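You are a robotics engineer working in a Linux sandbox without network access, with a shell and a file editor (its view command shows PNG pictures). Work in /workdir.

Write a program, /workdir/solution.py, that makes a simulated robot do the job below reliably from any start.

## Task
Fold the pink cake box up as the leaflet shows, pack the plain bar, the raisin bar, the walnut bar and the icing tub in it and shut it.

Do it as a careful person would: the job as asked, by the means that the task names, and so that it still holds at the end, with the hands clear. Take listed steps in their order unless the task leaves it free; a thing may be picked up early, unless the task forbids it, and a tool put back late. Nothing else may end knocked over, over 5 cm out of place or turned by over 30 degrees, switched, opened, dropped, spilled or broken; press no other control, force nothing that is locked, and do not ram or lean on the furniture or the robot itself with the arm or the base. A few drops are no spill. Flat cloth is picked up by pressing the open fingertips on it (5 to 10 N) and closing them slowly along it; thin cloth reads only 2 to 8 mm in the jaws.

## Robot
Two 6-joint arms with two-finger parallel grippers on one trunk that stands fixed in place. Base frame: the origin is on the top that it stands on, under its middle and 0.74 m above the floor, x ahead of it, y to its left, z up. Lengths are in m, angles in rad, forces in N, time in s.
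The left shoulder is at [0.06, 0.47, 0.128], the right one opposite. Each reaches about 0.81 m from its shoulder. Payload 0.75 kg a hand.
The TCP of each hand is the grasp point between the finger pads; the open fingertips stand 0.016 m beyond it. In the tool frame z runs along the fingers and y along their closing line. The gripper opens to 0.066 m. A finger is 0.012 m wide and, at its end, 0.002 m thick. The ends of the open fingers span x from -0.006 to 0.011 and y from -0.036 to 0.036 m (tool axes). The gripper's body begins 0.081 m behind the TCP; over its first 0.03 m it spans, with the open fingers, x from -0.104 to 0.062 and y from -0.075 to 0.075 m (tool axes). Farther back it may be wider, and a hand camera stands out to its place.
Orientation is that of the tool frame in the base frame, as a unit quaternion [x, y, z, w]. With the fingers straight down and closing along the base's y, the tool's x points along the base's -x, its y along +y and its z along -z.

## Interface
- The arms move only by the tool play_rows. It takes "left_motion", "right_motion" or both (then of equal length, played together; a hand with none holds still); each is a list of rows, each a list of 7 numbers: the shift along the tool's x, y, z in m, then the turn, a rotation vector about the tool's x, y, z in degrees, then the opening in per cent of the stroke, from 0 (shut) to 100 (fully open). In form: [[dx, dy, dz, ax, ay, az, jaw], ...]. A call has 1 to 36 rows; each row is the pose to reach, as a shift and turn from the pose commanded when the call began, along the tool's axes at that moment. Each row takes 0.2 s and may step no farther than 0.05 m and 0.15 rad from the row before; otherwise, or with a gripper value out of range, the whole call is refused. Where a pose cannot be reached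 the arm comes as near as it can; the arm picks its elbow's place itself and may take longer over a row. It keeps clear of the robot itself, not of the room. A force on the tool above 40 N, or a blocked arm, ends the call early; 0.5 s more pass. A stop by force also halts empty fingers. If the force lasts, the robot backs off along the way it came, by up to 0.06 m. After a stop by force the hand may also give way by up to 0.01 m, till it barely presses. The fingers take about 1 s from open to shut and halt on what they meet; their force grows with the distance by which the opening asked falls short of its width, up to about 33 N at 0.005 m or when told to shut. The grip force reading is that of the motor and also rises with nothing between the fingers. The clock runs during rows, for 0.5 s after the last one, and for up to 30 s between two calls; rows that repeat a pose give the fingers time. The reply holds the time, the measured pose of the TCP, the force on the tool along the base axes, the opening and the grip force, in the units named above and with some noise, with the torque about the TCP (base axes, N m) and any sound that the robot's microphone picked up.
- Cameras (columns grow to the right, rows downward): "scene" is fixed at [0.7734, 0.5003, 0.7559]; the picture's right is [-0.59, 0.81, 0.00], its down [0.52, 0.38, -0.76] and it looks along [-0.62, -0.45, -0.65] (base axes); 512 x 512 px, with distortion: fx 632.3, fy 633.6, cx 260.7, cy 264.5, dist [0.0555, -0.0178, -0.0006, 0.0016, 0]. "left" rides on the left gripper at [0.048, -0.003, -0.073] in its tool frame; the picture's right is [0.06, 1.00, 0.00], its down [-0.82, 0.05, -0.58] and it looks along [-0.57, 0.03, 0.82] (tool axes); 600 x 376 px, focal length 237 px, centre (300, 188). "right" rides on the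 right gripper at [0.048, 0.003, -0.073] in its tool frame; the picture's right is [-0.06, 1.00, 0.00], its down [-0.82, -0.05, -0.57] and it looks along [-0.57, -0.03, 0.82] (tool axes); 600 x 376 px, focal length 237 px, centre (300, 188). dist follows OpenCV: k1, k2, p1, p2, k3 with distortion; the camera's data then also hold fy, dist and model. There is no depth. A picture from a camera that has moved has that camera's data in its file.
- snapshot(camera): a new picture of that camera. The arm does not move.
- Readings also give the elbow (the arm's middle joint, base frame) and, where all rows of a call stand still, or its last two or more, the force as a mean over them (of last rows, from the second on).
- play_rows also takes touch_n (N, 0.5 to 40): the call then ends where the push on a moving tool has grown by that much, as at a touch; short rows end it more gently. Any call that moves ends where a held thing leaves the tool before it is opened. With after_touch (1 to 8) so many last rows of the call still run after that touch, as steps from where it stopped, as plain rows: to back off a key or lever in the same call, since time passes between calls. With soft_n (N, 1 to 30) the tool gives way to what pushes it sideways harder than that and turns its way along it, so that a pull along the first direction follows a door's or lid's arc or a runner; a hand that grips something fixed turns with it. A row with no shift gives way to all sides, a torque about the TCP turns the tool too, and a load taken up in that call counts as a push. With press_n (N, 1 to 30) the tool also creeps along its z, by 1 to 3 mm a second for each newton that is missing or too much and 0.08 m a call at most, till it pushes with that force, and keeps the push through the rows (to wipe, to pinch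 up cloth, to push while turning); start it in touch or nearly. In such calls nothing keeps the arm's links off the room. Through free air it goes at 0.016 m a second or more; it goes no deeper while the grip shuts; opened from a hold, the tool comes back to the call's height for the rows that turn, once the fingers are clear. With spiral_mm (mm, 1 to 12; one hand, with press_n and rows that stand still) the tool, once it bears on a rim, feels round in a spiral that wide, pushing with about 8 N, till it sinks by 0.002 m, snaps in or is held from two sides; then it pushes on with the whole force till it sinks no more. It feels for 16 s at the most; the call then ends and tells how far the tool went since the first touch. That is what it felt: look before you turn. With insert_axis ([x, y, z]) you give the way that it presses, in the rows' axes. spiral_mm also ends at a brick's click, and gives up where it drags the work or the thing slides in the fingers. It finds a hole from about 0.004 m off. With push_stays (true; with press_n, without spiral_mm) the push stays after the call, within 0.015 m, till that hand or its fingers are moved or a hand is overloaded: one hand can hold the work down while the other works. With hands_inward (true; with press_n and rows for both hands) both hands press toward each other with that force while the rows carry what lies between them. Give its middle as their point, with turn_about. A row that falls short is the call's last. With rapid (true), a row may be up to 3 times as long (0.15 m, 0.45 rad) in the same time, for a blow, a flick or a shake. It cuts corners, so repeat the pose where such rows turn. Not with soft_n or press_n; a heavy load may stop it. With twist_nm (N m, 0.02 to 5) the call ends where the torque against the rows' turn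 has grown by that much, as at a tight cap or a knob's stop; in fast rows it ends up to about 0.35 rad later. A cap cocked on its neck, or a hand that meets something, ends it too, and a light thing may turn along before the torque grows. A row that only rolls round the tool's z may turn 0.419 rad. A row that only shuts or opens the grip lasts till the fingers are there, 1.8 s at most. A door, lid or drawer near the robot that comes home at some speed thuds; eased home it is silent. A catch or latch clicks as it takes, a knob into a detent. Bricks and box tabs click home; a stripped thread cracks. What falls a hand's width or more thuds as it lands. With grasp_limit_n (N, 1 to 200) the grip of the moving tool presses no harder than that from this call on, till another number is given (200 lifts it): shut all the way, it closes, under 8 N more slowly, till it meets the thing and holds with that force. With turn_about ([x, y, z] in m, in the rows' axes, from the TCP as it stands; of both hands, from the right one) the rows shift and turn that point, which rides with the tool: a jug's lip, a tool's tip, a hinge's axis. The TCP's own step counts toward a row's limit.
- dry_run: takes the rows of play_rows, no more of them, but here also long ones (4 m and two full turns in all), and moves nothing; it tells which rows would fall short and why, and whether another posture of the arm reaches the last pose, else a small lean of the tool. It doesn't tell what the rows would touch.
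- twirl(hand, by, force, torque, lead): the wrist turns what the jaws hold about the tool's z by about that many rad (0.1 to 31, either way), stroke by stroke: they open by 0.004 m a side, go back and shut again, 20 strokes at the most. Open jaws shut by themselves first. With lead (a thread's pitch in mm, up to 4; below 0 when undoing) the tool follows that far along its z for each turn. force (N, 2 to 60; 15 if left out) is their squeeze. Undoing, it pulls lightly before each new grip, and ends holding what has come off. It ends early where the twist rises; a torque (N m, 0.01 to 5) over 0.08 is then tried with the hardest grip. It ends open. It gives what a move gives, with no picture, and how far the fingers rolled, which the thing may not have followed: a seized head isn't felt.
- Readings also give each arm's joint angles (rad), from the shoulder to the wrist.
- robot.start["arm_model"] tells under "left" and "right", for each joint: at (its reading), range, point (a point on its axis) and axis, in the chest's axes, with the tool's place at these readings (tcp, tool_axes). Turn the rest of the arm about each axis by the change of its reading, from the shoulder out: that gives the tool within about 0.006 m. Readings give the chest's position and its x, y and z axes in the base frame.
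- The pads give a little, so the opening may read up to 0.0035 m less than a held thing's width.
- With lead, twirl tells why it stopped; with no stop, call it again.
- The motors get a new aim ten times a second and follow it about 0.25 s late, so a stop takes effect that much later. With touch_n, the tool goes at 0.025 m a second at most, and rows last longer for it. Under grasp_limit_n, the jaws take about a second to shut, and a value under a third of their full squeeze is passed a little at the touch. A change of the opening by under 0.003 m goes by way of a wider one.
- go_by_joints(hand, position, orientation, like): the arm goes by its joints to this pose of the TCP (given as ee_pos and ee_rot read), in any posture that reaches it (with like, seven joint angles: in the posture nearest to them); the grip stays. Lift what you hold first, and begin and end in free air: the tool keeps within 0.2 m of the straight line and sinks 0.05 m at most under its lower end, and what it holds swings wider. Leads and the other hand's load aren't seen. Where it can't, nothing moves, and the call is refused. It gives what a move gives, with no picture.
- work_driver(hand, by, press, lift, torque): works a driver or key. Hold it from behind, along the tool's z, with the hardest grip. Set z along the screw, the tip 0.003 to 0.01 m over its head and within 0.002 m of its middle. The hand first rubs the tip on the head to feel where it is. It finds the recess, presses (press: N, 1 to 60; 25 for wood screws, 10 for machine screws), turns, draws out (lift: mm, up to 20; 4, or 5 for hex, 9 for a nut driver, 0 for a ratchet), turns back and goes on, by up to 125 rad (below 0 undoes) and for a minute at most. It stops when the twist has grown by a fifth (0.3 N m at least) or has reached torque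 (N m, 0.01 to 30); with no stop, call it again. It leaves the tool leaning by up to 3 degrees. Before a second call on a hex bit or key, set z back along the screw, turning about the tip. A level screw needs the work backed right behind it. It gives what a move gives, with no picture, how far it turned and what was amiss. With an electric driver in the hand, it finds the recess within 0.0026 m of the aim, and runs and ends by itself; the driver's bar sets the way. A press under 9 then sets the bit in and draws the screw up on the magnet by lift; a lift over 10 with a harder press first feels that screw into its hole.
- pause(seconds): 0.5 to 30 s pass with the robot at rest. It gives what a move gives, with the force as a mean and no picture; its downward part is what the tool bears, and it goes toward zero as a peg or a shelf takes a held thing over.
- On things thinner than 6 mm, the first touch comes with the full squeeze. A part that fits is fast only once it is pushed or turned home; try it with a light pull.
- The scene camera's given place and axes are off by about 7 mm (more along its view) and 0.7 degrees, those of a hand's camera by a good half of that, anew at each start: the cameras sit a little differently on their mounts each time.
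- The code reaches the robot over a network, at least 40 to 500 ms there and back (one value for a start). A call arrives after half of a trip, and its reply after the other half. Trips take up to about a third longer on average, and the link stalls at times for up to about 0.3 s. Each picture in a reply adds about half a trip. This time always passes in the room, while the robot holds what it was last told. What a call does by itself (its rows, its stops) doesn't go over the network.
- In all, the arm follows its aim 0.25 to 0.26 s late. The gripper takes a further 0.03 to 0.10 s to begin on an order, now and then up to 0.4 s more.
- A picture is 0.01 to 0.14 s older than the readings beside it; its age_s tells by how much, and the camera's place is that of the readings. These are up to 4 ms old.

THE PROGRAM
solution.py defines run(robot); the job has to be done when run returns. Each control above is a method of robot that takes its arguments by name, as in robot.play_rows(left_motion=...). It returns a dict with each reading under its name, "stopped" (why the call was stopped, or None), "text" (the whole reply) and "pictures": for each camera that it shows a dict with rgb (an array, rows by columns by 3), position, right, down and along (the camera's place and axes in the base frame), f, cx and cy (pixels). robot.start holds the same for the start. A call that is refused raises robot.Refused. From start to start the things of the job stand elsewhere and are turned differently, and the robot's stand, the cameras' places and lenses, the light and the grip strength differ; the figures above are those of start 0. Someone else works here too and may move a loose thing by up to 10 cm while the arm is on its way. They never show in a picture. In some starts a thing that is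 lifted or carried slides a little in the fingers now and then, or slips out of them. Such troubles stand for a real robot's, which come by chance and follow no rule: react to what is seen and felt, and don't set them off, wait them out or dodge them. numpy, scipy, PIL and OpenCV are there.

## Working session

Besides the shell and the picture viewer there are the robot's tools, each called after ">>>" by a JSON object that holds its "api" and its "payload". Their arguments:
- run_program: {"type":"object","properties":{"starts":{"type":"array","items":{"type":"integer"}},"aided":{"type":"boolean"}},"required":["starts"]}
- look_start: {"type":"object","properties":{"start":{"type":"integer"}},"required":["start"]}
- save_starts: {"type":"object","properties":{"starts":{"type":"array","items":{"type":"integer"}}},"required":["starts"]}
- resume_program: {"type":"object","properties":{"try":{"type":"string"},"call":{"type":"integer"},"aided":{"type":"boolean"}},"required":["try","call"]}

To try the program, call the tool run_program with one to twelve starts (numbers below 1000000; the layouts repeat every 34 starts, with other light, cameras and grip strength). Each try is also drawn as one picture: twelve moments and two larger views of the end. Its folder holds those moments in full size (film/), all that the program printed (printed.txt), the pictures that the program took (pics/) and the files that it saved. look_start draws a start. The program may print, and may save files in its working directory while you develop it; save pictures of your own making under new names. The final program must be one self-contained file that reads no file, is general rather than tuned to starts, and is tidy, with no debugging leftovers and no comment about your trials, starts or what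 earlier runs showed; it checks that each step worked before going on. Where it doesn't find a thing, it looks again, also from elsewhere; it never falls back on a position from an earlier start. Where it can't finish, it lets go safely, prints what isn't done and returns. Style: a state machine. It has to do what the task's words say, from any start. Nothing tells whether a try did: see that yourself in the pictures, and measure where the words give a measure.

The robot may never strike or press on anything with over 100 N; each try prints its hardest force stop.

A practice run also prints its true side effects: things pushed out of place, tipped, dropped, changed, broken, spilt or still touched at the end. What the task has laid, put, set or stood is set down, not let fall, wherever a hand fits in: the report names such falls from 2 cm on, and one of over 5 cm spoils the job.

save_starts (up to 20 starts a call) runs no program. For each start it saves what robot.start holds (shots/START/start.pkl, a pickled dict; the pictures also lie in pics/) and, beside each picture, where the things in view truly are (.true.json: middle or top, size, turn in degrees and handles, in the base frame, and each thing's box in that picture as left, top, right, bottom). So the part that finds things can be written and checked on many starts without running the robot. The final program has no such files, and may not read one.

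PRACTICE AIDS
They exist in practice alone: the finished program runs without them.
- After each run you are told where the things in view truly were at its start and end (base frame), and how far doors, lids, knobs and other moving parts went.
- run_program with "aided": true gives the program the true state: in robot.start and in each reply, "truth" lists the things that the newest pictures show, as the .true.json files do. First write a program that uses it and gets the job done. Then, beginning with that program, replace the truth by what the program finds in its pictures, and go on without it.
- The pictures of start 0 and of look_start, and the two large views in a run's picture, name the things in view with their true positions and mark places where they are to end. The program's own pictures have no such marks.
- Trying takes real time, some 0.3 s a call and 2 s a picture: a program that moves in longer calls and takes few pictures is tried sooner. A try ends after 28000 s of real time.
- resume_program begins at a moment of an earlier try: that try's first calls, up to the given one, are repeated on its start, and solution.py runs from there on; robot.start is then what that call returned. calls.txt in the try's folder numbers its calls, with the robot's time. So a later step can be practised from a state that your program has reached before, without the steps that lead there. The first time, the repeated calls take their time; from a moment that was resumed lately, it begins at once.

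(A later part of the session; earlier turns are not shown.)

```bash
cd /workdir; cat src/p3_vision.py src/p4_moves.py
```

```text
# ---------------------------------------------------------------- seeing the card

def sample(image, uv):
    return ndimage.map_coordinates(image, [uv[..., 1], uv[..., 0]], order=1, mode="nearest")


class View:
    """A picture, its camera, and which of its pixels show card or bare table."""

    def __init__(self, picture):
        self.rgb = np.asarray(picture["rgb"])
        self.place = 1000 * vec(*picture["position"])
        self.axes = Rotation.from_matrix(np.column_stack([picture[k] for k in ("right", "down", "along")])).as_matrix()
        self.focal = vec(picture["f"], picture.get("fy") or picture["f"])
        self.centre = vec(picture["cx"], picture["cy"])
        self.lens = picture.get("dist")
        self.arm = self.q = None
        red, green, blue = np.moveaxis(cv2.GaussianBlur(self.rgb.astype(np.float32), (0, 0), 0.7) + 4, 2, 0)
        self.magenta, self.warmth, self.light = np.log(red * blue / green ** 2), np.log(red / blue), red
        self.rosiness = (red + blue) / 2 - green
        likely = (self.magenta > 0.17) & (red > 110) & (np.abs(self.warmth - 0.25) < 0.3)
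        magenta, warmth = (np.median(self.magenta[likely]), np.median(self.warmth[likely])) if likely.sum() > 300 \
            else (0.33, 0.25)
        self.card = ((self.magenta > magenta - 0.17) & (np.abs(self.warmth - warmth - 0.03) < 0.2)
                     & (red > 70)).astype(np.float32)
        self.table = ((self.magenta < magenta - 0.39) & (np.abs(self.warmth - warmth + 0.25) < 0.2)
                      & (green > 60)).astype(np.float32)

    def project(self, points):
        local = (points - self.place) @ self.axes
        depth = np.maximum(local[..., 2], 5.0)
        x, y = local[..., 0] / depth, local[..., 1] / depth
        if self.lens is not None:
            k1, k2, p1, p2, k3 = self.lens
            r = np.minimum(x * x + y * y, 1.0)
            gain = 1 + k1 * r + k2 * r ** 2 + k3 * r ** 3
            x, y = x * gain + 2 * p1 * x * y + p2 * (r + 2 * x * x), y * gain + p1 * (r + 2 * y * y) + 2 * p2 * x * y
        return np.stack([x, y], -1) * self.focal + self.centre

    def holds(self, uv):
        rows, columns = self.card.shape
        return (uv[..., 0] > 1) & (uv[..., 0] < columns - 2) & (uv[..., 1] > 1) & (uv[..., 1] < rows - 2)

    def cover(self, polygons):
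        """Mask of what some polygons in space cover in the picture."""
        mask = np.zeros(self.card.shape, np.uint8)
        for corners in polygons:
            depth, kept = (corners - self.place) @ self.axes[:, 2] - 10, []
            for a, b, da, db in zip(corners, np.roll(corners, -1, 0), depth, np.roll(depth, -1)):
                kept += [a] * int(da > 0) + ([a + (b - a) * da / (da - db)] if da * db < 0 else [])
            if len(kept) > 2:
                cv2.fillPoly(mask, [np.round(self.project(np.array(kept)) * 8).astype(np.int32)], 1, cv2.LINE_8, 3)
        return mask

    def on_plane(self, image, xs, ys, height):
        """An image laid out on a level plane: rows along x, columns along y."""
        grid = np.stack(np.meshgrid(xs, ys, [height], indexing="ij"), -1)[:, :, 0]
        uv = self.project(grid)
        uv[(grid - self.place) @ self.axes[:, 2] < 10] = -9
        return cv2.remap(image, *np.moveaxis(uv.astype(np.float32), 2, 0), cv2.INTER_LINEAR)


def find_blank(views, cell=4.0):
    """The flat blank's rough place, by trying every place and turn on the table; and the share of it that shows."""
    xs, ys = np.arange(-320, 720, cell), np.arange(-640, 560, cell)
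    card = np.max([view.on_plane(view.card, xs, ys, 2) for view in views], 0)
    table = np.max([view.on_plane(view.table, xs, ys, 2) for view in views], 0)
    half, best = int(320 / cell), (-np.inf, None)
    for yaw in range(-60, 61, 2):
        shape = np.zeros((2 * half + 1, 2 * half + 1), np.float32)
        for corners in Box(0, 0, yaw).outlines().values():
            cv2.fillPoly(shape, [np.round((corners[:, 1::-1] / cell + half) * 8).astype(np.int32)], 1, cv2.LINE_8, 3)
        border = cv2.dilate(shape, np.ones((9, 9))) - shape
        score = (cv2.matchTemplate(card, shape - border, cv2.TM_CCORR)
                 - cv2.matchTemplate(table, shape, cv2.TM_CCORR)) / shape.sum()
        i, j = np.unravel_index(np.argmax(score), score.shape)
        if score[i, j] > best[0]:
            best = (score[i, j], Box(xs[i + half], ys[j + half], yaw))
    return best[1], best[0]


def find_table_edge(views):
    """The x at which the table's top ends in front."""
    xs, ys = np.arange(240, 460, 1.0), np.arange(-420, 420, 2.0)
    votes = 0
    for view in views:
        table = view.on_plane(view.table, xs, ys, 0)
        other = view.on_plane(1 - np.maximum(view.table, view.card), xs, ys, 0)
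        inside, beyond = (ndimage.uniform_filter1d(a, 16, 0) for a in (table, other))
        votes = votes + (inside[:-16] * beyond[16:]).sum(1)
    return float(xs[np.argmax(votes) + 8] - 0.5)


def match_edges(view, box, radius):
    """Pair the box's silhouette with the card's edges in a picture: points, panels, gradients and misses in px."""
    frames, outlines = box.frames(), box.outlines()
    points = np.vstack([RIMS[name][0] @ axes.T + shift for name, (axes, shift) in frames.items()])
    ways = np.vstack([RIMS[name][1] @ axes.T for name, (axes, _) in frames.items()])
    owners = np.concatenate([[k] * len(RIMS[name][0]) for k, name in enumerate(frames)])
    faces = np.array([axes[:, 2] for axes, _ in frames.values()])[owners]
    uv = view.project(points)
    slope = np.stack([view.project(points + e * 0.1) - uv for e in np.eye(3)], -1) * 10
    normal = unit(np.einsum("nij,nj->ni", slope, ways)) @ np.array([[0, 1], [-1, 0]])
    cover = view.cover(outlines.values()).astype(np.float32)
    sides = [np.max([sample(cover, uv + s * d * normal) for d in (2.5, 5)], 0) > 0.3 for s in (1, -1)]
    normal[sides[0]] *= -1
    gradient = np.einsum("ni,nij->nj", normal, slope)
    keep = (sides[0] != sides[1]) & view.holds(uv) & ((points - view.place) @ view.axes[:, 2] > 25)
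    points, owners, normal, gradient, uv, faces = (a[keep] for a in (points, owners, normal, gradient, uv, faces))
    uv = uv + normal * HALF_CARD * np.abs((gradient * faces).sum(1))[:, None]

    offsets = np.arange(-radius - 3, radius + 3.1, 0.5)
    line = uv[:, None] + offsets[:, None] * normal[:, None]
    card, bare, inside = (np.cumsum(np.pad(a, ((0, 0), (1, 0))), 1) / 6 for a in (
        sample(view.card, line), sample(view.table, line), view.holds(line).astype(float)))
    score = (2 * card[:, 6:-6] - card[:, :-12] - card[:, 12:]) * (inside[:, 12:] - inside[:, :-12] > 1.99)
    offsets, each = offsets[5:-6] + 0.25, np.arange(len(uv))
    best = np.argmax(score + 0.3 * (bare[:, 12:] - bare[:, 6:-6]) - 0.3 * np.abs(offsets) / radius, 1)
    miss = offsets[best]
    profile = sample(view.rosiness, uv[:, None] + (miss[:, None] + np.arange(-3, 3.1, 0.5))[..., None] * normal[:, None])
    high, low = profile[:, :2].mean(1)[:, None], profile[:, -2:].mean(1)[:, None]
    miss = miss + 6.5 * (np.clip((profile - low) / np.maximum(high - low, 1), 0, 1).mean(1) - 0.5)
    beyond = uv + (miss + 3)[:, None] * normal
    weight = np.where(sample(view.table, beyond) > 0.5, 1.0, np.where(sample(view.light, beyond) > 75, 0.4, 0.1))
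    weight = weight * (score[each, best] > 0.7)
    return points, owners, gradient, miss, weight


def fit_box(views, box, radii, place_sd=(1e-3,) * 3, angle_sd=None, camera_sd=(1.0, 0.004)):
    """Move the box, its creases and the cameras, each within its doubt, till the silhouettes fit the pictures.

    Gives the box, the information matrix (box, creases, cameras) and the number of edge points that agree.
    """
    angle_sd = angle_sd or {}
    box, names, order = box.bent({}), list(angle_sd), list(PANELS)
    first = 3 + len(names)
    prior = 1 / vec(*place_sd, *angle_sd.values(), *([camera_sd[0]] * 3 + [camera_sd[1]] * 3) * len(views)) ** 2
    total = np.zeros(len(prior))
    carried = {name: [name] for name in names}
    for family in carried.values():
        for name in HINGES:
            family += [name] if PANELS[name][0] in family else []
    for radius in radii:
        frames, blocks = box.frames(), []
        for k, view in enumerate(views):
            points, owners, gradient, miss, weight = match_edges(view, box, radius)
            slopes = np.zeros((len(points), len(prior)))
            slopes[:, :2] = gradient[:, :2]
            slopes[:, 2] = np.radians(np.cross(points - box.at(0, 0, 0), gradient)[:, 2])
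            for column, name in enumerate(names, 3):
                (axes, shift), (_, crease, axis, _) = frames[name], PANELS[name]
                moment = np.cross(points - axes @ vec(*crease, 0) - shift, gradient) @ (axes @ vec(*axis, 0))
                slopes[:, column] = np.radians(moment) * np.isin(owners, [order.index(n) for n in carried[name]])
            slopes[:, first + 6 * k:first + 6 * k + 6] = -np.c_[gradient, np.cross(points - view.place, gradient)]
            blocks.append((slopes, miss, weight))
        slopes, miss, weight = (np.concatenate(parts) for parts in zip(*blocks))
        scale, trust = max(radius / 4, 0.7), weight / (1 + (miss / radius) ** 2)
        for _ in range(6):
            information = slopes.T @ (slopes * trust[:, None]) / (2 * scale) ** 2
            step = np.linalg.solve(information + np.diag(prior), slopes.T @ (trust * miss) / (2 * scale) ** 2 - prior * total)
            trust = weight / (1 + ((miss - slopes @ step) / scale) ** 2) ** 2
        total += step
        box.place += step[:3]
        for name, change in zip(names, step[3:]):
            box.angles[name] += change
        for view, change in zip(views, step[first:].reshape(-1, 6)):
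            view.place, view.axes = view.place + change[:3], turn(change[3:]) @ view.axes
    return box, information, float(trust.sum())


ERROR_SD = vec(0.012, 0.012, 0.012, 0.06, 0.05, 0.06, 5, 5, 5, 3, 3, 3, 0.005, 0.005, 0.005)


FINGER_CORNERS = np.array([[7.0, -33.3, 0], [7.0, 33.3, 0]])


def corner_rays(arm, errors):
    """Where the far corners of the open fingertips lie before the hand's camera, at unit depth."""
    place, axes = camera_mount(arm.side)
    local = (FINGER_CORNERS - place - errors[9:12]) @ turn(errors[12:15]) @ axes
    return local[:, :2] / local[:, 2:]


def find_fingertips(arm, views):
    """The same corners as the pictures show them: the fingers are what stays dark in all of them."""
    light = np.percentile([view.light for view in views], 85, axis=0)
    rays = []
    for ray, inward in zip(corner_rays(arm, np.zeros(15)), (1, -1)):
        offsets = np.stack(np.meshgrid(*[np.arange(-28, 28, 0.25)] * 2), -1)
        uv = ray * views[0].focal + views[0].centre + offsets
        patch = sample(light, uv)
        dark = uv[patch < 0.45 * np.percentile(patch, 2) + 0.55 * np.percentile(patch, 90)]
        if not 0.03 < len(dark) / patch.size < 0.7:
            return None
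        rays.append((dark[np.argmax(dark @ vec(0.55 * inward, -0.84))] - views[0].centre) / views[0].focal)
    return np.array(rays)


def calibrate(rig, box, sightings, fingertips):
    """The arms' errors and the blank's place that best explain where the hand cameras were seen to be.

    A sighting is (arm, joints, camera place and axes in the box frame, root of their information matrix).
    """
    def misfit(x):
        errors, there = {RIGHT: x[3:18] * ERROR_SD, LEFT: x[18:] * ERROR_SD}, Box(*(box.place + x[:3]))
        parts = [x[:3] / 50, x[3:]]
        for arm, q, place, axes, root in sightings:
            own_place, own_axes = arm.camera(q, errors[arm.side])
            miss = root @ np.r_[there.axes.T @ (own_place - there.at(0, 0, 0)) - place,
                                turn_of(there.axes.T @ own_axes @ axes.T)]
            parts.append(miss / (1 + (miss @ miss) / 20) ** 0.35)
        for arm, rays in fingertips.items():
            miss = (corner_rays(arm, errors[arm.side]) - rays).ravel() / 0.005
            parts.append(miss / (1 + (miss @ miss) / 20) ** 0.35)
        return np.concatenate(parts)

    start = np.r_[np.zeros(3), rig.arms[RIGHT].errors / ERROR_SD, rig.arms[LEFT].errors / ERROR_SD]
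    result = least_squares(misfit, start, method="lm", xtol=1e-4, ftol=1e-4)
    rig.arms[RIGHT].errors, rig.arms[LEFT].errors = result.x[3:18] * ERROR_SD, result.x[18:] * ERROR_SD
    return Box(*(box.place + result.x[:3])), result.fun[33:]


def sight(view, box, doubt):
    """Where a hand's camera was, seen from the flat blank; None if too little of the blank shows."""
    radii = [r for r in (50, 50, 35, 35, 25, 18, 12, 8, 6, 4, 3, 3) if r <= 50 * doubt]
    _, information, support = fit_box([view], box, radii, camera_sd=(20 * doubt, 0.08 * doubt))
    if support < 40:
        return None
    into_box = np.kron(np.eye(2), box.axes.T)
    spread = np.linalg.inv(information[3:, 3:] + np.diag([1e-4] * 3 + [10.0] * 3))
    spread = into_box @ spread @ into_box.T + np.diag([0.6 ** 2] * 3 + [0.002 ** 2] * 3)
    return (view.arm, view.q, box.axes.T @ (view.place - box.at(0, 0, 0)), box.axes.T @ view.axes,
            np.linalg.inv(np.linalg.cholesky(spread)))



# ---------------------------------------------------------------- moves in the frame of the box

PARKED = vec(0.2, -0.45, 1.75, 0, 1.7, 0)


def facing(side, heading, pitch, roll=0.0):
    """A tool that points from its arm's side toward the other; headings above 0 turn it toward the robot."""
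    return tool(-side * (90 + heading), pitch, -side * roll)


class Moves:
    """Waypoints are (fingertips, hand, jaw). Points are given in the box frame with y toward the arm's side."""

    def __init__(self, robot):
        self.rig = Rig(robot)
        self.arms = self.rig.arms
        self.box = None

    def mirrored(self, side, vector):
        return self.box.axes @ (vec(*vector) * (1, side, 1))

    def station(self, side, point, attitude, jaw=0.0, panel="floor", angles=None, finger=None):
        """A waypoint in a panel's frame; with finger, the point is the fingertip that lies that way."""
        axes, shift = self.box.bent(angles or {}).frames()[panel]
        hand, tip = facing(side, *attitude), vec(point[0], side * point[1], point[2] - HALF_CARD * (panel == "floor"))
        if finger is not None:
            tip -= hand[:, 1] * np.sign(hand[:, 1] @ (vec(*finger) * (1, side, 1))) * jaw / 2
        return axes @ tip + shift, axes @ hand, jaw

    def fork(self, side, first, second, way, panel="floor", angles=None):
        """A waypoint that has the two fingertips at two points of a panel's frame, pointing about that way."""
        axes, shift = self.box.bent(angles or {}).frames()[panel]
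        first, second, way = (axes @ (vec(*v) * (1, side, 1)) for v in (first, second, way))
        across = side * unit(first - second)
        along = unit(way - across * (way @ across))
        hand = np.column_stack([np.cross(across, along), across, along])
        return shift + (first + second) / 2, hand, float(np.linalg.norm(first - second))

    def on_panel(self, side, panel, point, angles):
        """Where a point of the flat blank comes to lie in the box frame."""
        axes, shift = Box(0, 0, 0, self.box.angles | angles).frames()[panel]
        return (axes @ (vec(*point) * (1, side, 1)) + shift) * (1, side, 1)

    def pushing(self, side, waypoint, force):
        """The waypoint to command so that the fingertips rest at this one while they push with a force."""
        return self.arms[side].leaning(waypoint, self.mirrored(side, force))

    def enter(self, side, waypoint, offset=(0, 0, 90), wrist=1):
        """Swing to a place beside a waypoint, and go straight in from there, slowly at the end."""
        arm, (tip, hand, jaw), offset = self.arms[side], waypoint, self.mirrored(side, offset)
        self.rig.swing(arm, arm.posture(tip + offset, hand, wrist), jaw)
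        rows = arm.line([(tip + 14 * unit(offset), hand)])
        self.rig.play({arm: rows + arm.line([waypoint], 5, after=rows)})
        self.rig.settle(arm, tip, hand)

    def follow(self, side, waypoints, step=7.0, swing=5.0):
        """Go through waypoints in touch with the card."""
        self.rig.move(self.arms[side], *waypoints, step=step, swing=swing, free=False)

    def track(self, side, waypoints, lead=(0, 0, 0), limit=12):
        """Go through waypoints one by one, leading by what the card's push has held the fingertips back.

        A waypoint may end with the force that is expected there.
        """
        arm, lead = self.arms[side], vec(*lead)
        for tip, hand, jaw, *force in waypoints:
            self.follow(side, [self.pushing(side, (tip + lead, hand, jaw), force or (0, 0, 0))], 9, 6)
            lead = np.clip(lead + 0.8 * (tip - arm.pose()[0]), -limit, limit)
        return lead

    def leave(self, side, *offsets):
        """Let a hand's push go, then draw it off by offsets, the first one slowly."""
        arm = self.arms[side]
        start, hand = arm.pose()
        tips = [start + self.mirrored(side, offset) for offset in offsets]
        rows = arm.line([(start, hand), (tips[0],)], 8)
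        self.rig.play({arm: rows + arm.line([(tip,) for tip in tips[1:]], 25, after=rows)})

    def hold(self, side, x, y, attitude, force=16):
        """Pin the card to the table with the shut fingertips."""
        self.enter(side, self.station(side, (x, y, 8), attitude), (0, 20, 100))
        self.rig.pin(self.arms[side], force)

    def release(self, side):
        self.leave(side, (0, 0, 25), (0, 20, 110))

    def park(self):
        for arm in self.arms.values():
            if arm.q[4] < 0:
                self.rig.swing(arm, PARKED)
        self.rig.play({arm: arm.sweep(PARKED, STROKE) for arm in self.arms.values()})

    def retreat(self):
        """Let go of whatever the fingers touch, and draw the hands back and up."""
        for arm in self.arms.values():
            arm.resync()
            tip, hand = arm.pose()
            if tip[2] < 220:
                back = tip - 45 * hand[:, 2] + 5 * UP
                self.rig.move(arm, (None, None, min(arm.width + 14, STROKE), ), (None,), (back,), step=8, grasp_limit_n=200)
                self.rig.move(arm, (back + max(160 - back[2], 40) * UP,))

    def viewpoint(self, side, target, hand, distance, slant=15):
        """The posture in which a hand's camera sees a point; at a slant of 28 it lies between the fingertips."""
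        camera = target - distance * hand @ vec(-sin(slant), 0, cos(slant))
        return self.arms[side].posture(camera - hand @ camera_mount(side)[0], hand)

    def look_from(self, side, *viewpoint):
        self.rig.swing(self.arms[side], self.viewpoint(side, *viewpoint), STROKE)
        return self.rig.look(self.arms[side])

    def note(self, *words):
        pass
```

```bash
cd /workdir; cat src/p5_sight.py src/p6_steps.py
```

```text
# ---------------------------------------------------------------- looking

SURVEY = ((0, 88, 0, 330), (0, 70, 0, 210), (20, 75, 70, 260), (10, 55, 90, 220), (35, 55, 0, 260), (-15, 50, 0, 280),
          (-10, 60, -80, 230), (0, 80, -90, 200))


class Looks(Moves):
    """What is known of the box, the table's edge and the things to pack, and the looks that tell it."""

    def __init__(self, robot):
        super().__init__(robot)
        self.edge = None
        self.things = {}

    def find(self):
        self.park()
        self.box, share = find_blank([self.rig.look()])

    def survey(self):
        """Learn each arm's errors from pictures of the flat blank."""
        sightings, fingertips, seen_from = [], {}, []
        for side in SIDES:
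            arm, views = self.arms[side], []
            for heading, pitch, roll, distance in SURVEY:
                target = vec(max(self.box.place[0] - 10, 200), max(self.box.place[1], -60), 0)
                views.append(self.look_from(side, target, facing(side, heading, pitch, roll), distance, 28))
                seen = sight(views[-1], self.box, 1.0 if sum(s[0] is arm for s in sightings) < 3 else 0.5)
                if seen:
                    sightings.append(seen)
                    self.box, _ = calibrate(self.rig, self.box, sightings, fingertips)
            rays = find_fingertips(arm, views)
            if rays is not None:
                fingertips[arm] = rays
            seen_from += views
            self.park()
        self.box, misses = calibrate(self.rig, self.box, sightings, fingertips)
        for view in seen_from:
            view.place, view.axes = view.arm.camera(view.q)
        self.edge = find_table_edge(seen_from)
        self.note("survey", np.linalg.norm(misses[:6 * len(sightings)].reshape(-1, 6), axis=1), misses[6 * len(sightings):], self.edge)

    def watch(self):
        """Pictures of the box from the scene camera and from both sides."""
        self.park()
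        views = [self.rig.look()]
        target = self.box.at(-20, 0, 30)
        self.rig.play({arm: arm.sweep(self.viewpoint(side, target, facing(side, 15, 57), 340))
                       for side, arm in self.arms.items()})
        views += [self.rig.look(arm) for arm in self.arms.values()]
        self.park()
        return views

    def observe(self):
        self.watch()

    def glance(self):
        self.rig.look()

    def seek(self, name):
        self.look_from(LEFT, vec(140, 265, 20), tool(-90, 90), 300)

    def spot(self, name):
        self.rig.look(self.arms[LEFT])


# ---------------------------------------------------------------- the steps

SLOTS = {"plain bar": (-20, -41), "raisin bar": (-20, 41), "walnut bar": (16, -36), "icing tub": (22, 42)}
SIDE_ROLL = ((10, 0), (25, 0), (40, 10), (48, 17), (55, 25), (62, 35), (68, 45), (72, 55), (76, 65), (78, 75), (80, 85),
             (83, 97), (85, 105))  # outer wall, and top and inner wall together


class Steps(Looks):
    """Each step is one attempt; it leaves in self.box what it expects to have come of it."""

    def drag(self, goal):
        """Slide the blank to a place with a fingertip on each side wall."""
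        start, arms = self.box.place, list(self.arms.values())
        way = goal - start

        def spot(side, place):
            return Box(*place).at(-12, 118 * side, 8)

        def attitude(side, place):
            return Box(*place).axes @ facing(side, 25 * (self.box.angles["back"] > 20), 62)

        for side in SIDES:
            self.enter(side, (spot(side, start), attitude(side, start), 0), (0, 25, 100))
        self.rig.press({arm: arm.still(8) for arm in arms}, 8)
        lead = {arm: arm.pose(arm.aim)[0] - spot(arm.side, start) for arm in arms}
        shares = np.linspace(0, 1, int(np.hypot(*way[:2]) / 5 + abs(way[2]) / 2) + 3)[1:]
        places = [start + way * vec(min(k / 0.7, 1), min(k / 0.7, 1), max(k - 0.2, 0) / 0.8) for k in shares]
        self.rig.press({arm: arm.line([(spot(arm.side, place) + lead[arm], attitude(arm.side, place))
                                       for place in places], 50) for arm in arms}, 8)
        for _ in range(3):
            misses = {arm: (spot(arm.side, goal) - arm.pose()[0]) * (1, 1, 0) for arm in arms}
            if max(map(np.linalg.norm, misses.values())) < 3:
                break
            self.rig.press({arm: arm.line([(arm.pose(arm.aim)[0] + misses[arm],), (None,)], 4) for arm in arms}, 8)
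        self.box = Box(*goal, self.box.angles)
        for side in SIDES:
            self.release(side)

    def slide_tray(self, side, goal):
        """Slide the tray to a place by a finished side wall."""
        def grip(jaw):
            return self.station(side, (0, 93.5, 38), (0, 86, 90), jaw)

        self.enter(side, grip(44), (0, 0, 70))
        self.follow(side, [grip(0)] * 3)
        self.box = Box(*goal, self.box.angles)
        self.follow(side, [grip(0)], 8, 3)
        self.follow(side, [grip(30)] * 2)
        self.leave(side, (0, 0, 30), (0, 20, 110))

    def back_wall(self, more):
        """Tip the blank over the table's edge, slip a finger under the lid, raise it, grip it and overbend the wall."""
        def spatula(wall, lid, jaw):
            point = (ramp(wall, (10, 55), (-126, -145)), ramp(wall, (10, 55), (80, 71)), -jaw / 60)
            attitude = (ramp(wall, (15, 70), (12, -24)), ramp(wall, (15, 60), (30, 0)), ramp(wall, (5, 55), (-50, -90)))
            return self.station(RIGHT, point, attitude, jaw, "lid", {"back": wall, "lid": lid}, (0, 0, -1))

        def fold(wall):
            force = vec(sin(wall), 0, cos(wall)) * ramp(wall, (80, 110, 150), (3.5, 5.5, 8))
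            return self.pushing(RIGHT, spatula(wall, ramp(wall, (80, 130, 156), (0, -48, -74)), 0), force)

        wall, lid = self.box.angles["back"], self.box.angles["lid"]
        if wall < 20:
            self.enter(LEFT, self.station(LEFT, (102, -72, 10), (10, 54, 0)), (0, 20, 70))
            self.follow(LEFT, [self.station(LEFT, (99, -72, -14), (10, 54, 0))], 2.5)
            self.note("seesaw")
            beside, under = (self.station(RIGHT, (x, y, 7), (12, 30, -50), 60, finger=(0, 0, -1))
                             for x, y in ((-129, 135), (-126, 82)))
            self.enter(RIGHT, beside, (0, 0, 120), -1)
            self.follow(RIGHT, [under], 10)
            self.leave(LEFT, (0, 0, 18), (0, 0, 60))
            self.hold(LEFT, 28, -10, (30, 52, 0), 20)
            self.glance()
            self.note("held")
            self.follow(RIGHT, [spatula(angle, 0, 60) for angle in range(10, 71, 10)])
        else:
            self.hold(LEFT, 28, -10, (30, 52, 0), 20)
            tip, hand, _ = spatula(wall, lid, 0)
            self.enter(RIGHT, (tip, hand, 50), (-18, 90, 20), -1)
            self.follow(RIGHT, [spatula(wall, lid, 0)] * 3)
        self.follow(RIGHT, [spatula(75, 0, 4 * (wall < 20))] + [spatula(75, 0, 0)] * 4)
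        self.note("gripped")
        if self.arms[RIGHT].width < 0.5:
            raise Setback("the lid is not between the fingers")
        self.follow(RIGHT, [fold(angle) for angle in np.linspace(80, 152, 8)])
        deepest = spatula(157 + more, -75 - more, 0)[0][2]
        for _ in range(3):
            tip, hand = self.arms[RIGHT].pose(self.arms[RIGHT].aim)
            self.follow(RIGHT, [(tip + UP * np.clip(deepest - self.arms[RIGHT].pose()[0][2], -4, 4), hand)])
            self.rig.pause(7)
        self.note("overbent", {"back": 156, "lid": -75})
        self.follow(RIGHT, [spatula(angle, 81 - angle, 0) for angle in (145, 130, 115, 100)]
                    + [self.station(RIGHT, (-145, 71, 0), (-24, 0, -90), 44, "lid", {"back": 92, "lid": -24})])
        self.box = self.box.bent({"back": 85, "lid": -28})
        self.leave(RIGHT, (-8, 35, 8), (-18, 80, 18), (0, 80, 130))
        self.release(LEFT)

    def front_wall(self, more):
        """Come up under the front wall where it hangs over the edge, and push it over."""
        def push(angle):
            radius = ramp(angle, (10, 90), (52, 44))
            gap = ramp(angle, (90, 140), (5, 1.5))
            point = (61 + radius * cos(angle) + gap * sin(angle), 15, 1 + radius * sin(angle) - gap * cos(angle))
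            return self.station(RIGHT, point, (45, ramp(angle, (90, 160), (40, 55)), 0))

        self.hold(LEFT, -18, 55, (15, 54, 0))
        self.enter(RIGHT, self.station(RIGHT, (135, 15, -18), (45, 40, 0)))
        self.follow(RIGHT, [self.station(RIGHT, (114, 15, -14), (45, 40, 0))] + [push(a) for a in range(15, 76, 15)])
        self.track(RIGHT, [push(angle) for angle in [90, 105, 120, 135, 145] + [151 + more] * 3], limit=16)
        self.note("overbent", {"front": 160})
        self.rig.pause(15)
        self.follow(RIGHT, [push(a) for a in range(140, 79, -15)])
        self.box = self.box.bent({"front": 90})
        self.leave(RIGHT, (15, 10, 10), (30, 30, 80))
        self.release(LEFT)

    def ears(self, side, names, more):
        """Sweep each ear round with one finger while the other keeps its wall upright."""
        def sweep(angle, outside=None):
            radius = ramp(angle, (0, 90, 150), (44, 38, 32))
            x, y = 61 - radius * sin(angle) + 3 * max(cos(angle), 0), 93.5 + radius * cos(angle) + 3 * sin(angle)
            outside = outside or ramp(angle, (15, 75, 110, 140), (55, 80, 80, 64))
            jaw = (outside - x) * cos(heading) + max(93.5 - y, 0) * sin(heading)
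            return self.station(side, (end * x, y, 24), (heading, 33, 0), max(jaw, 0), finger=(-end, 0, 0))

        self.hold(-side, -8, 25, (20, 62, 0))
        for name in names:
            end, heading = (1, 0) if name == "front ear" else (-1, 22)
            self.enter(side, self.station(side, (end * 112, 136, 24), (heading, 33, 0)), (0, 10, 70))
            self.follow(side, [sweep(angle) for angle in range(-30, 121, 15)], 12)
            self.track(side, [sweep(angle) for angle in (130, 142, 152, 156 + more)])
            self.note("swept")
            self.rig.pause(2 + more)
            self.follow(side, [sweep(angle, 64) for angle in (135, 120, 105)] + [sweep(90, 72)], 12)
            self.box = self.box.bent({(name, side): 88})
            self.leave(side, (0, 30, 5), (0, 50, 75))
        self.release(-side)

    def side_wall(self, side):
        """Come up under the inner wall's overhanging corner, roll it over the ears and pinch it home."""
        def roll(outer, fold):
            angles = {("outer", side): outer, ("top", side): fold / 2, ("inner", side): fold / 2}
            x, radius = ramp(outer, (15, 65), (49, 0)), ramp(fold, (0, 70, 110, 180), (45, 43, 37, 36))
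            point = self.on_panel(side, ("inner", side), (x, 157.7 + radius, -3), angles)
            attitude = (ramp(outer, (15, 65), (15, 0)), ramp(outer + fold, (30, 180, 240), (40, 66, 88)), 90)
            outside = ramp(fold, (85, 97, 120, 170), (116, 104, 101, 98))
            jaw = min((outside - point[1]) / sin(attitude[1]), 60) if fold >= 85 else ramp(fold, (20, 55), (0, 60))
            return self.station(side, point, attitude, max(jaw, 0) * (outer > 50), finger=(0, -1, 0))

        now = vec(self.box.angles["outer", side], self.box.angles["top", side] + self.box.angles["inner", side])
        self.hold(-side, -8, 24, (10, 64, 90))
        if now.sum() < 45:
            self.enter(side, self.station(side, (51, 232, -20), (15, 40, 90)))
            self.follow(side, [self.station(side, (50, 205, -18), (15, 40, 90))] + [roll(*a) for a in SIDE_ROLL[:3]])
            path = SIDE_ROLL[3:]
        else:
            path = np.linspace(np.minimum(now, SIDE_ROLL[-1]) - (6, 12), SIDE_ROLL[-1], 7)
            self.enter(side, roll(*path[0]), (0, 30, 50))
        lead = self.track(side, [roll(*angles) for angles in path])
        self.note("level", {("outer", side): 85, ("top", side): 52, ("inner", side): 52})
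        self.leave(-side, (0, 5, 25), (0, 70, 130))
        self.track(side, [roll(*angles) for angles in ((86, 115), (87, 130), (88, 145), (89, 160), (90, 172))], lead)
        self.box = self.box.bent({("outer", side): 90, ("top", side): 85, ("inner", side): 95})
        self.follow(side, [self.station(side, (0, 93, 22), (0, 88, 90), 0)] * 4)
        self.note("pinched")
        self.follow(side, [self.station(side, (0, 93, 22), (0, 88, 90), 30)])
        self.leave(side, (0, 0, 45), (0, 20, 110))

    def wing(self, side, more):
        """Grip a wing and twist it in, then sweep it on with one finger and pinch it toward the lid."""
        def twist(angle, jaw, back=0.0, lid=-15):
            point = (-118 - 82 * cos(lid + 15) - back * cos(15), 118 + back * sin(15), 82 * sin(lid + 15))
            return self.station(side, point, (-75, 0, -90), jaw, ("wing", side), {"lid": -15, ("wing", side): angle})

        def sweep(angle, lid=-15, gap=0.0, up=0.0):
            x, radius = ramp(angle, (90, 159), (-190, -198)) - up, ramp(angle, (130, 159), (36, 40))
            off = ramp(angle, (90, 159), (5, 1)) + gap
            y, z = 88 + radius * cos(angle) + off * sin(angle), radius * sin(angle) - off * cos(angle)
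            lean = 76 * sin(lid + 15)
            return self.fork(side, (x, y, z + lean), (x, min(y, 76) + gap, lean - 1.5 - gap), (0.83, -0.56, 0),
                             "lid", {"lid": -15})

        now = self.box.angles["wing", side]
        self.hold(-side, 18, 15, (0, 72, 90))
        if now < 20:
            self.enter(side, twist(now, 56, 0, self.box.angles["lid"]), (-20, 15, 55))
            self.follow(side, [twist(now, 0)] * 3)
            self.note("gripped", {"lid": -15})
            self.follow(side, [twist(angle, 0) for angle in range(14, 113, 14)], 9, 7)
            self.rig.pause(2)
            self.follow(side, [twist(90, 0), twist(70, 0), twist(62, 24)], 9, 7)
            self.note("let go", {("wing", side): 60})
            self.rig.move(self.arms[side], twist(62, 24, 42), sweep(50, -30, 22, 40), sweep(50, -30, 16))
        else:
            self.enter(side, sweep(50, -30, 16), (-20, 25, 55))
        self.follow(side, [sweep(50, -30, 6), sweep(55, -20)])
        self.track(side, [sweep(angle) for angle in (62, 76, 90, 105, 120, 135, 147, 156 + more)])
        self.note("pinched", {("wing", side): 156})
        self.rig.pause(6)
        self.follow(side, [sweep(135, -28), sweep(110, -38), sweep(85, -40, 12)], 12)
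        self.box = self.box.bent({("wing", side): 91, "lid": -31})
        self.leave(side, (-5, 30, 15), (-10, 70, 70))
        self.release(-side)

    def pick(self, name):
        """Go down to a thing, looking at it anew on the way, and grip it; gives the hand's lean."""
        arm, width = self.arms[LEFT], 46 if name == "icing tub" else 40

        def grip(height):
            place, heading = self.things[name]
            lean = ramp(np.hypot(place[0] - 60, place[1] - 470), (120, 150), (12, 0))
            return place + height * UP, tool(heading, 90 + lean), lean

        self.seek(name)
        self.rig.swing(arm, arm.posture(*grip(75)[:2]), STROKE)
        self.spot(name)
        self.rig.reach(arm, (*grip(30)[:2], width + 20))
        self.spot(name)
        tip, hand, lean = grip(4)
        self.rig.move(arm, (tip, hand), step=6)
        self.rig.settle(arm, tip, hand)
        self.rig.move(arm, (None, None, 0), grasp_limit_n=20)
        self.note("gripped")
        if abs(arm.width - width + 1) > 5:
            raise Setback(f"the {name} is not between the fingers")
        return lean

    def pack(self, name):
        """Carry a thing into the box; those of the back row are then nudged up to the back wall."""
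        arm, (x, y), tub = self.arms[LEFT], SLOTS[name], name == "icing tub"
        lean, width = self.pick(name), arm.width

        def at(x, z, tilt, jaw=0.0):
            return self.box.at(x, y, z), self.box.axes @ ry(np.radians(tilt)) @ tool(0 if tub else -90, 90 + lean), jaw

        tilt = 8 if x < 0 else 0 if tub else -4
        self.rig.move(arm, (arm.pose()[0] + 28 * UP,), step=10)
        self.rig.move(arm, (self.box.at(15, 165, 44), at(0, 0, 0)[1]))
        self.rig.look(arm)
        self.rig.move(arm, (self.box.at(15, 155, 74),), (self.box.at(15, 60, 74),), at(x, 70, tilt), at(x, 36, tilt))
        self.rig.reach(arm, at(x, 14, tilt), step=8)
        self.rig.look(arm)
        self.note("low")
        self.rig.move(arm, at(x, 6 + abs(tilt) / 3, tilt), step=4)
        self.rig.move(arm, (None, None, width + 8), (None,), grasp_limit_n=200)
        self.note("open")
        if x < 0:
            self.follow(LEFT, [at(x + 2, 20, 22, width + 8), at(-39, 22, 26, width + 4)], 5)
            self.rig.move(arm, at(-28, 36, 22, width), at(0, 90, 4, width), step=12)
        else:
            self.rig.move(arm, at(x, 35, tilt, width + 8), at(x, 90, 0, width + 8), step=12)
        self.rig.move(arm, (self.box.at(20, 150, 105), at(0, 0, 0)[1]), step=30)

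    def back_up(self):
        """Stand the left fingertips against the back wall."""
        def behind(gap):
            return self.station(LEFT, (-66 - gap, 38, 26), (-52, 48, -165))

        self.enter(LEFT, behind(20), (-10, 110, 60))
        self.rig.reach(self.arms[LEFT], behind(0), step=5)

    def back_off(self):
        self.leave(LEFT, (-18, 10, 8), (-30, 120, 70))

    def crease(self):
        """Grip the tuck by its corner and roll it and the lid forward, which creases both."""
        def grip(lid, tuck, jaw=0.0):
            return self.station(RIGHT, (-272, 67, 0), (-15, 0, -90), jaw, "tuck", {"lid": lid, "tuck": tuck})

        start = vec(self.box.angles["lid"], self.box.angles["tuck"])
        upright = np.maximum(start, (14, 12))
        self.enter(RIGHT, grip(*start, 62), (0, 50, 15), -1)
        self.follow(RIGHT, [grip(*start)] * 3)
        self.note("gripped")
        self.follow(RIGHT, [grip(*angles) for angles in np.linspace(start, upright, 5)], 12, 6)
        self.note("half", {"lid": 14, "tuck": 12})
        self.back_up()
        self.follow(RIGHT, [grip(*angles) for angles in np.linspace(upright, (52, 84), 7)], 9, 6)
        self.note("rolled", {"lid": 52, "tuck": 84})
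        self.rig.pause(3)
        self.follow(RIGHT, [grip(42, 70), grip(33, 56), grip(27, 46), grip(27, 46, 40)], 12, 6)
        self.box = self.box.bent({"lid": 22, "tuck": 46})
        self.leave(RIGHT, (0, 35, 0), (0, 70, 60))
        self.back_off()

    def shut(self):
        """Straddle the tuck's crease, bend the tuck in behind the front wall and press the lid home."""
        def straddle(lid, tuck, push=0.0, off_lid=0.0, off_tuck=0.0, radius=39):
            self.box.place[:2] = self.box.at(self.box.own(self.arms[LEFT].pose()[0])[0] + 69, 0, 0)[:2]
            angles = {"lid": lid, "tuck": tuck}
            on_lid = self.on_panel(RIGHT, "lid", (-220, -32, -2 - off_lid), angles)
            on_tuck = self.on_panel(RIGHT, "tuck", (-238 - radius, -32, -2 - off_tuck), angles)
            way = np.cross((0, 1, 0), unit(on_tuck - on_lid)) - vec(0, 0.6, 0)
            return *self.fork(RIGHT, on_tuck, on_lid, way), -push * sin(lid), 0, -push * cos(lid)

        def go(lead, *stages):
            return self.track(RIGHT, (straddle(*stage) for stage in stages), lead)

        self.back_up()
        lid, tuck = self.box.angles["lid"], self.box.angles["tuck"]
        low = np.clip(lid, 50, 57)
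        self.enter(RIGHT, straddle(lid, tuck, 0, 10, 10)[:3], (-10, 30, 50))
        lead = go((0, 0, 0), *((angle, tuck, 0, 0, 4) for angle in (lid, (lid + low) / 2, low, low)))
        self.note("lowered", {"lid": 50})
        lead = go(lead, (low, tuck + 8, 1.5, 1), (low, 72, 2.7, 3), (low + 1, 88, 3.6, 3), (low + 2, 101, 4.3, 2))
        lead = go(lead, (58, 110, 4.7, 1), (62, 111, 4.7), (66, 111, 4.7))
        self.note("entering", {"lid": 66, "tuck": 111})
        lead = go(lead, (70, 109, 4.7, 0, 0, 35), (74, 106, 4, 0, 0, 28), (77, 101, 2, 0, 0, 20))
        self.note("in", {"lid": 77, "tuck": 100})
        lead = go(lead * 0.5, (80, 97, 0, 0, 10, 15), (85, 93, 0, 0, 13, 18), (89, 90, 0, 0, 12, 18), (92, 88, 0, 0, 12, 18))
        self.box = self.box.bent({"lid": 91, "tuck": 89})
        self.note("down")
        go(lead, (92, 88, 0, 0, 5, 18), (92, 88, 0, 0, 0, 18))
        self.note("squared")
        self.rig.pause(5)
        self.leave(RIGHT, (12, 0, 16), (15, 30, 100))
        self.back_off()
```

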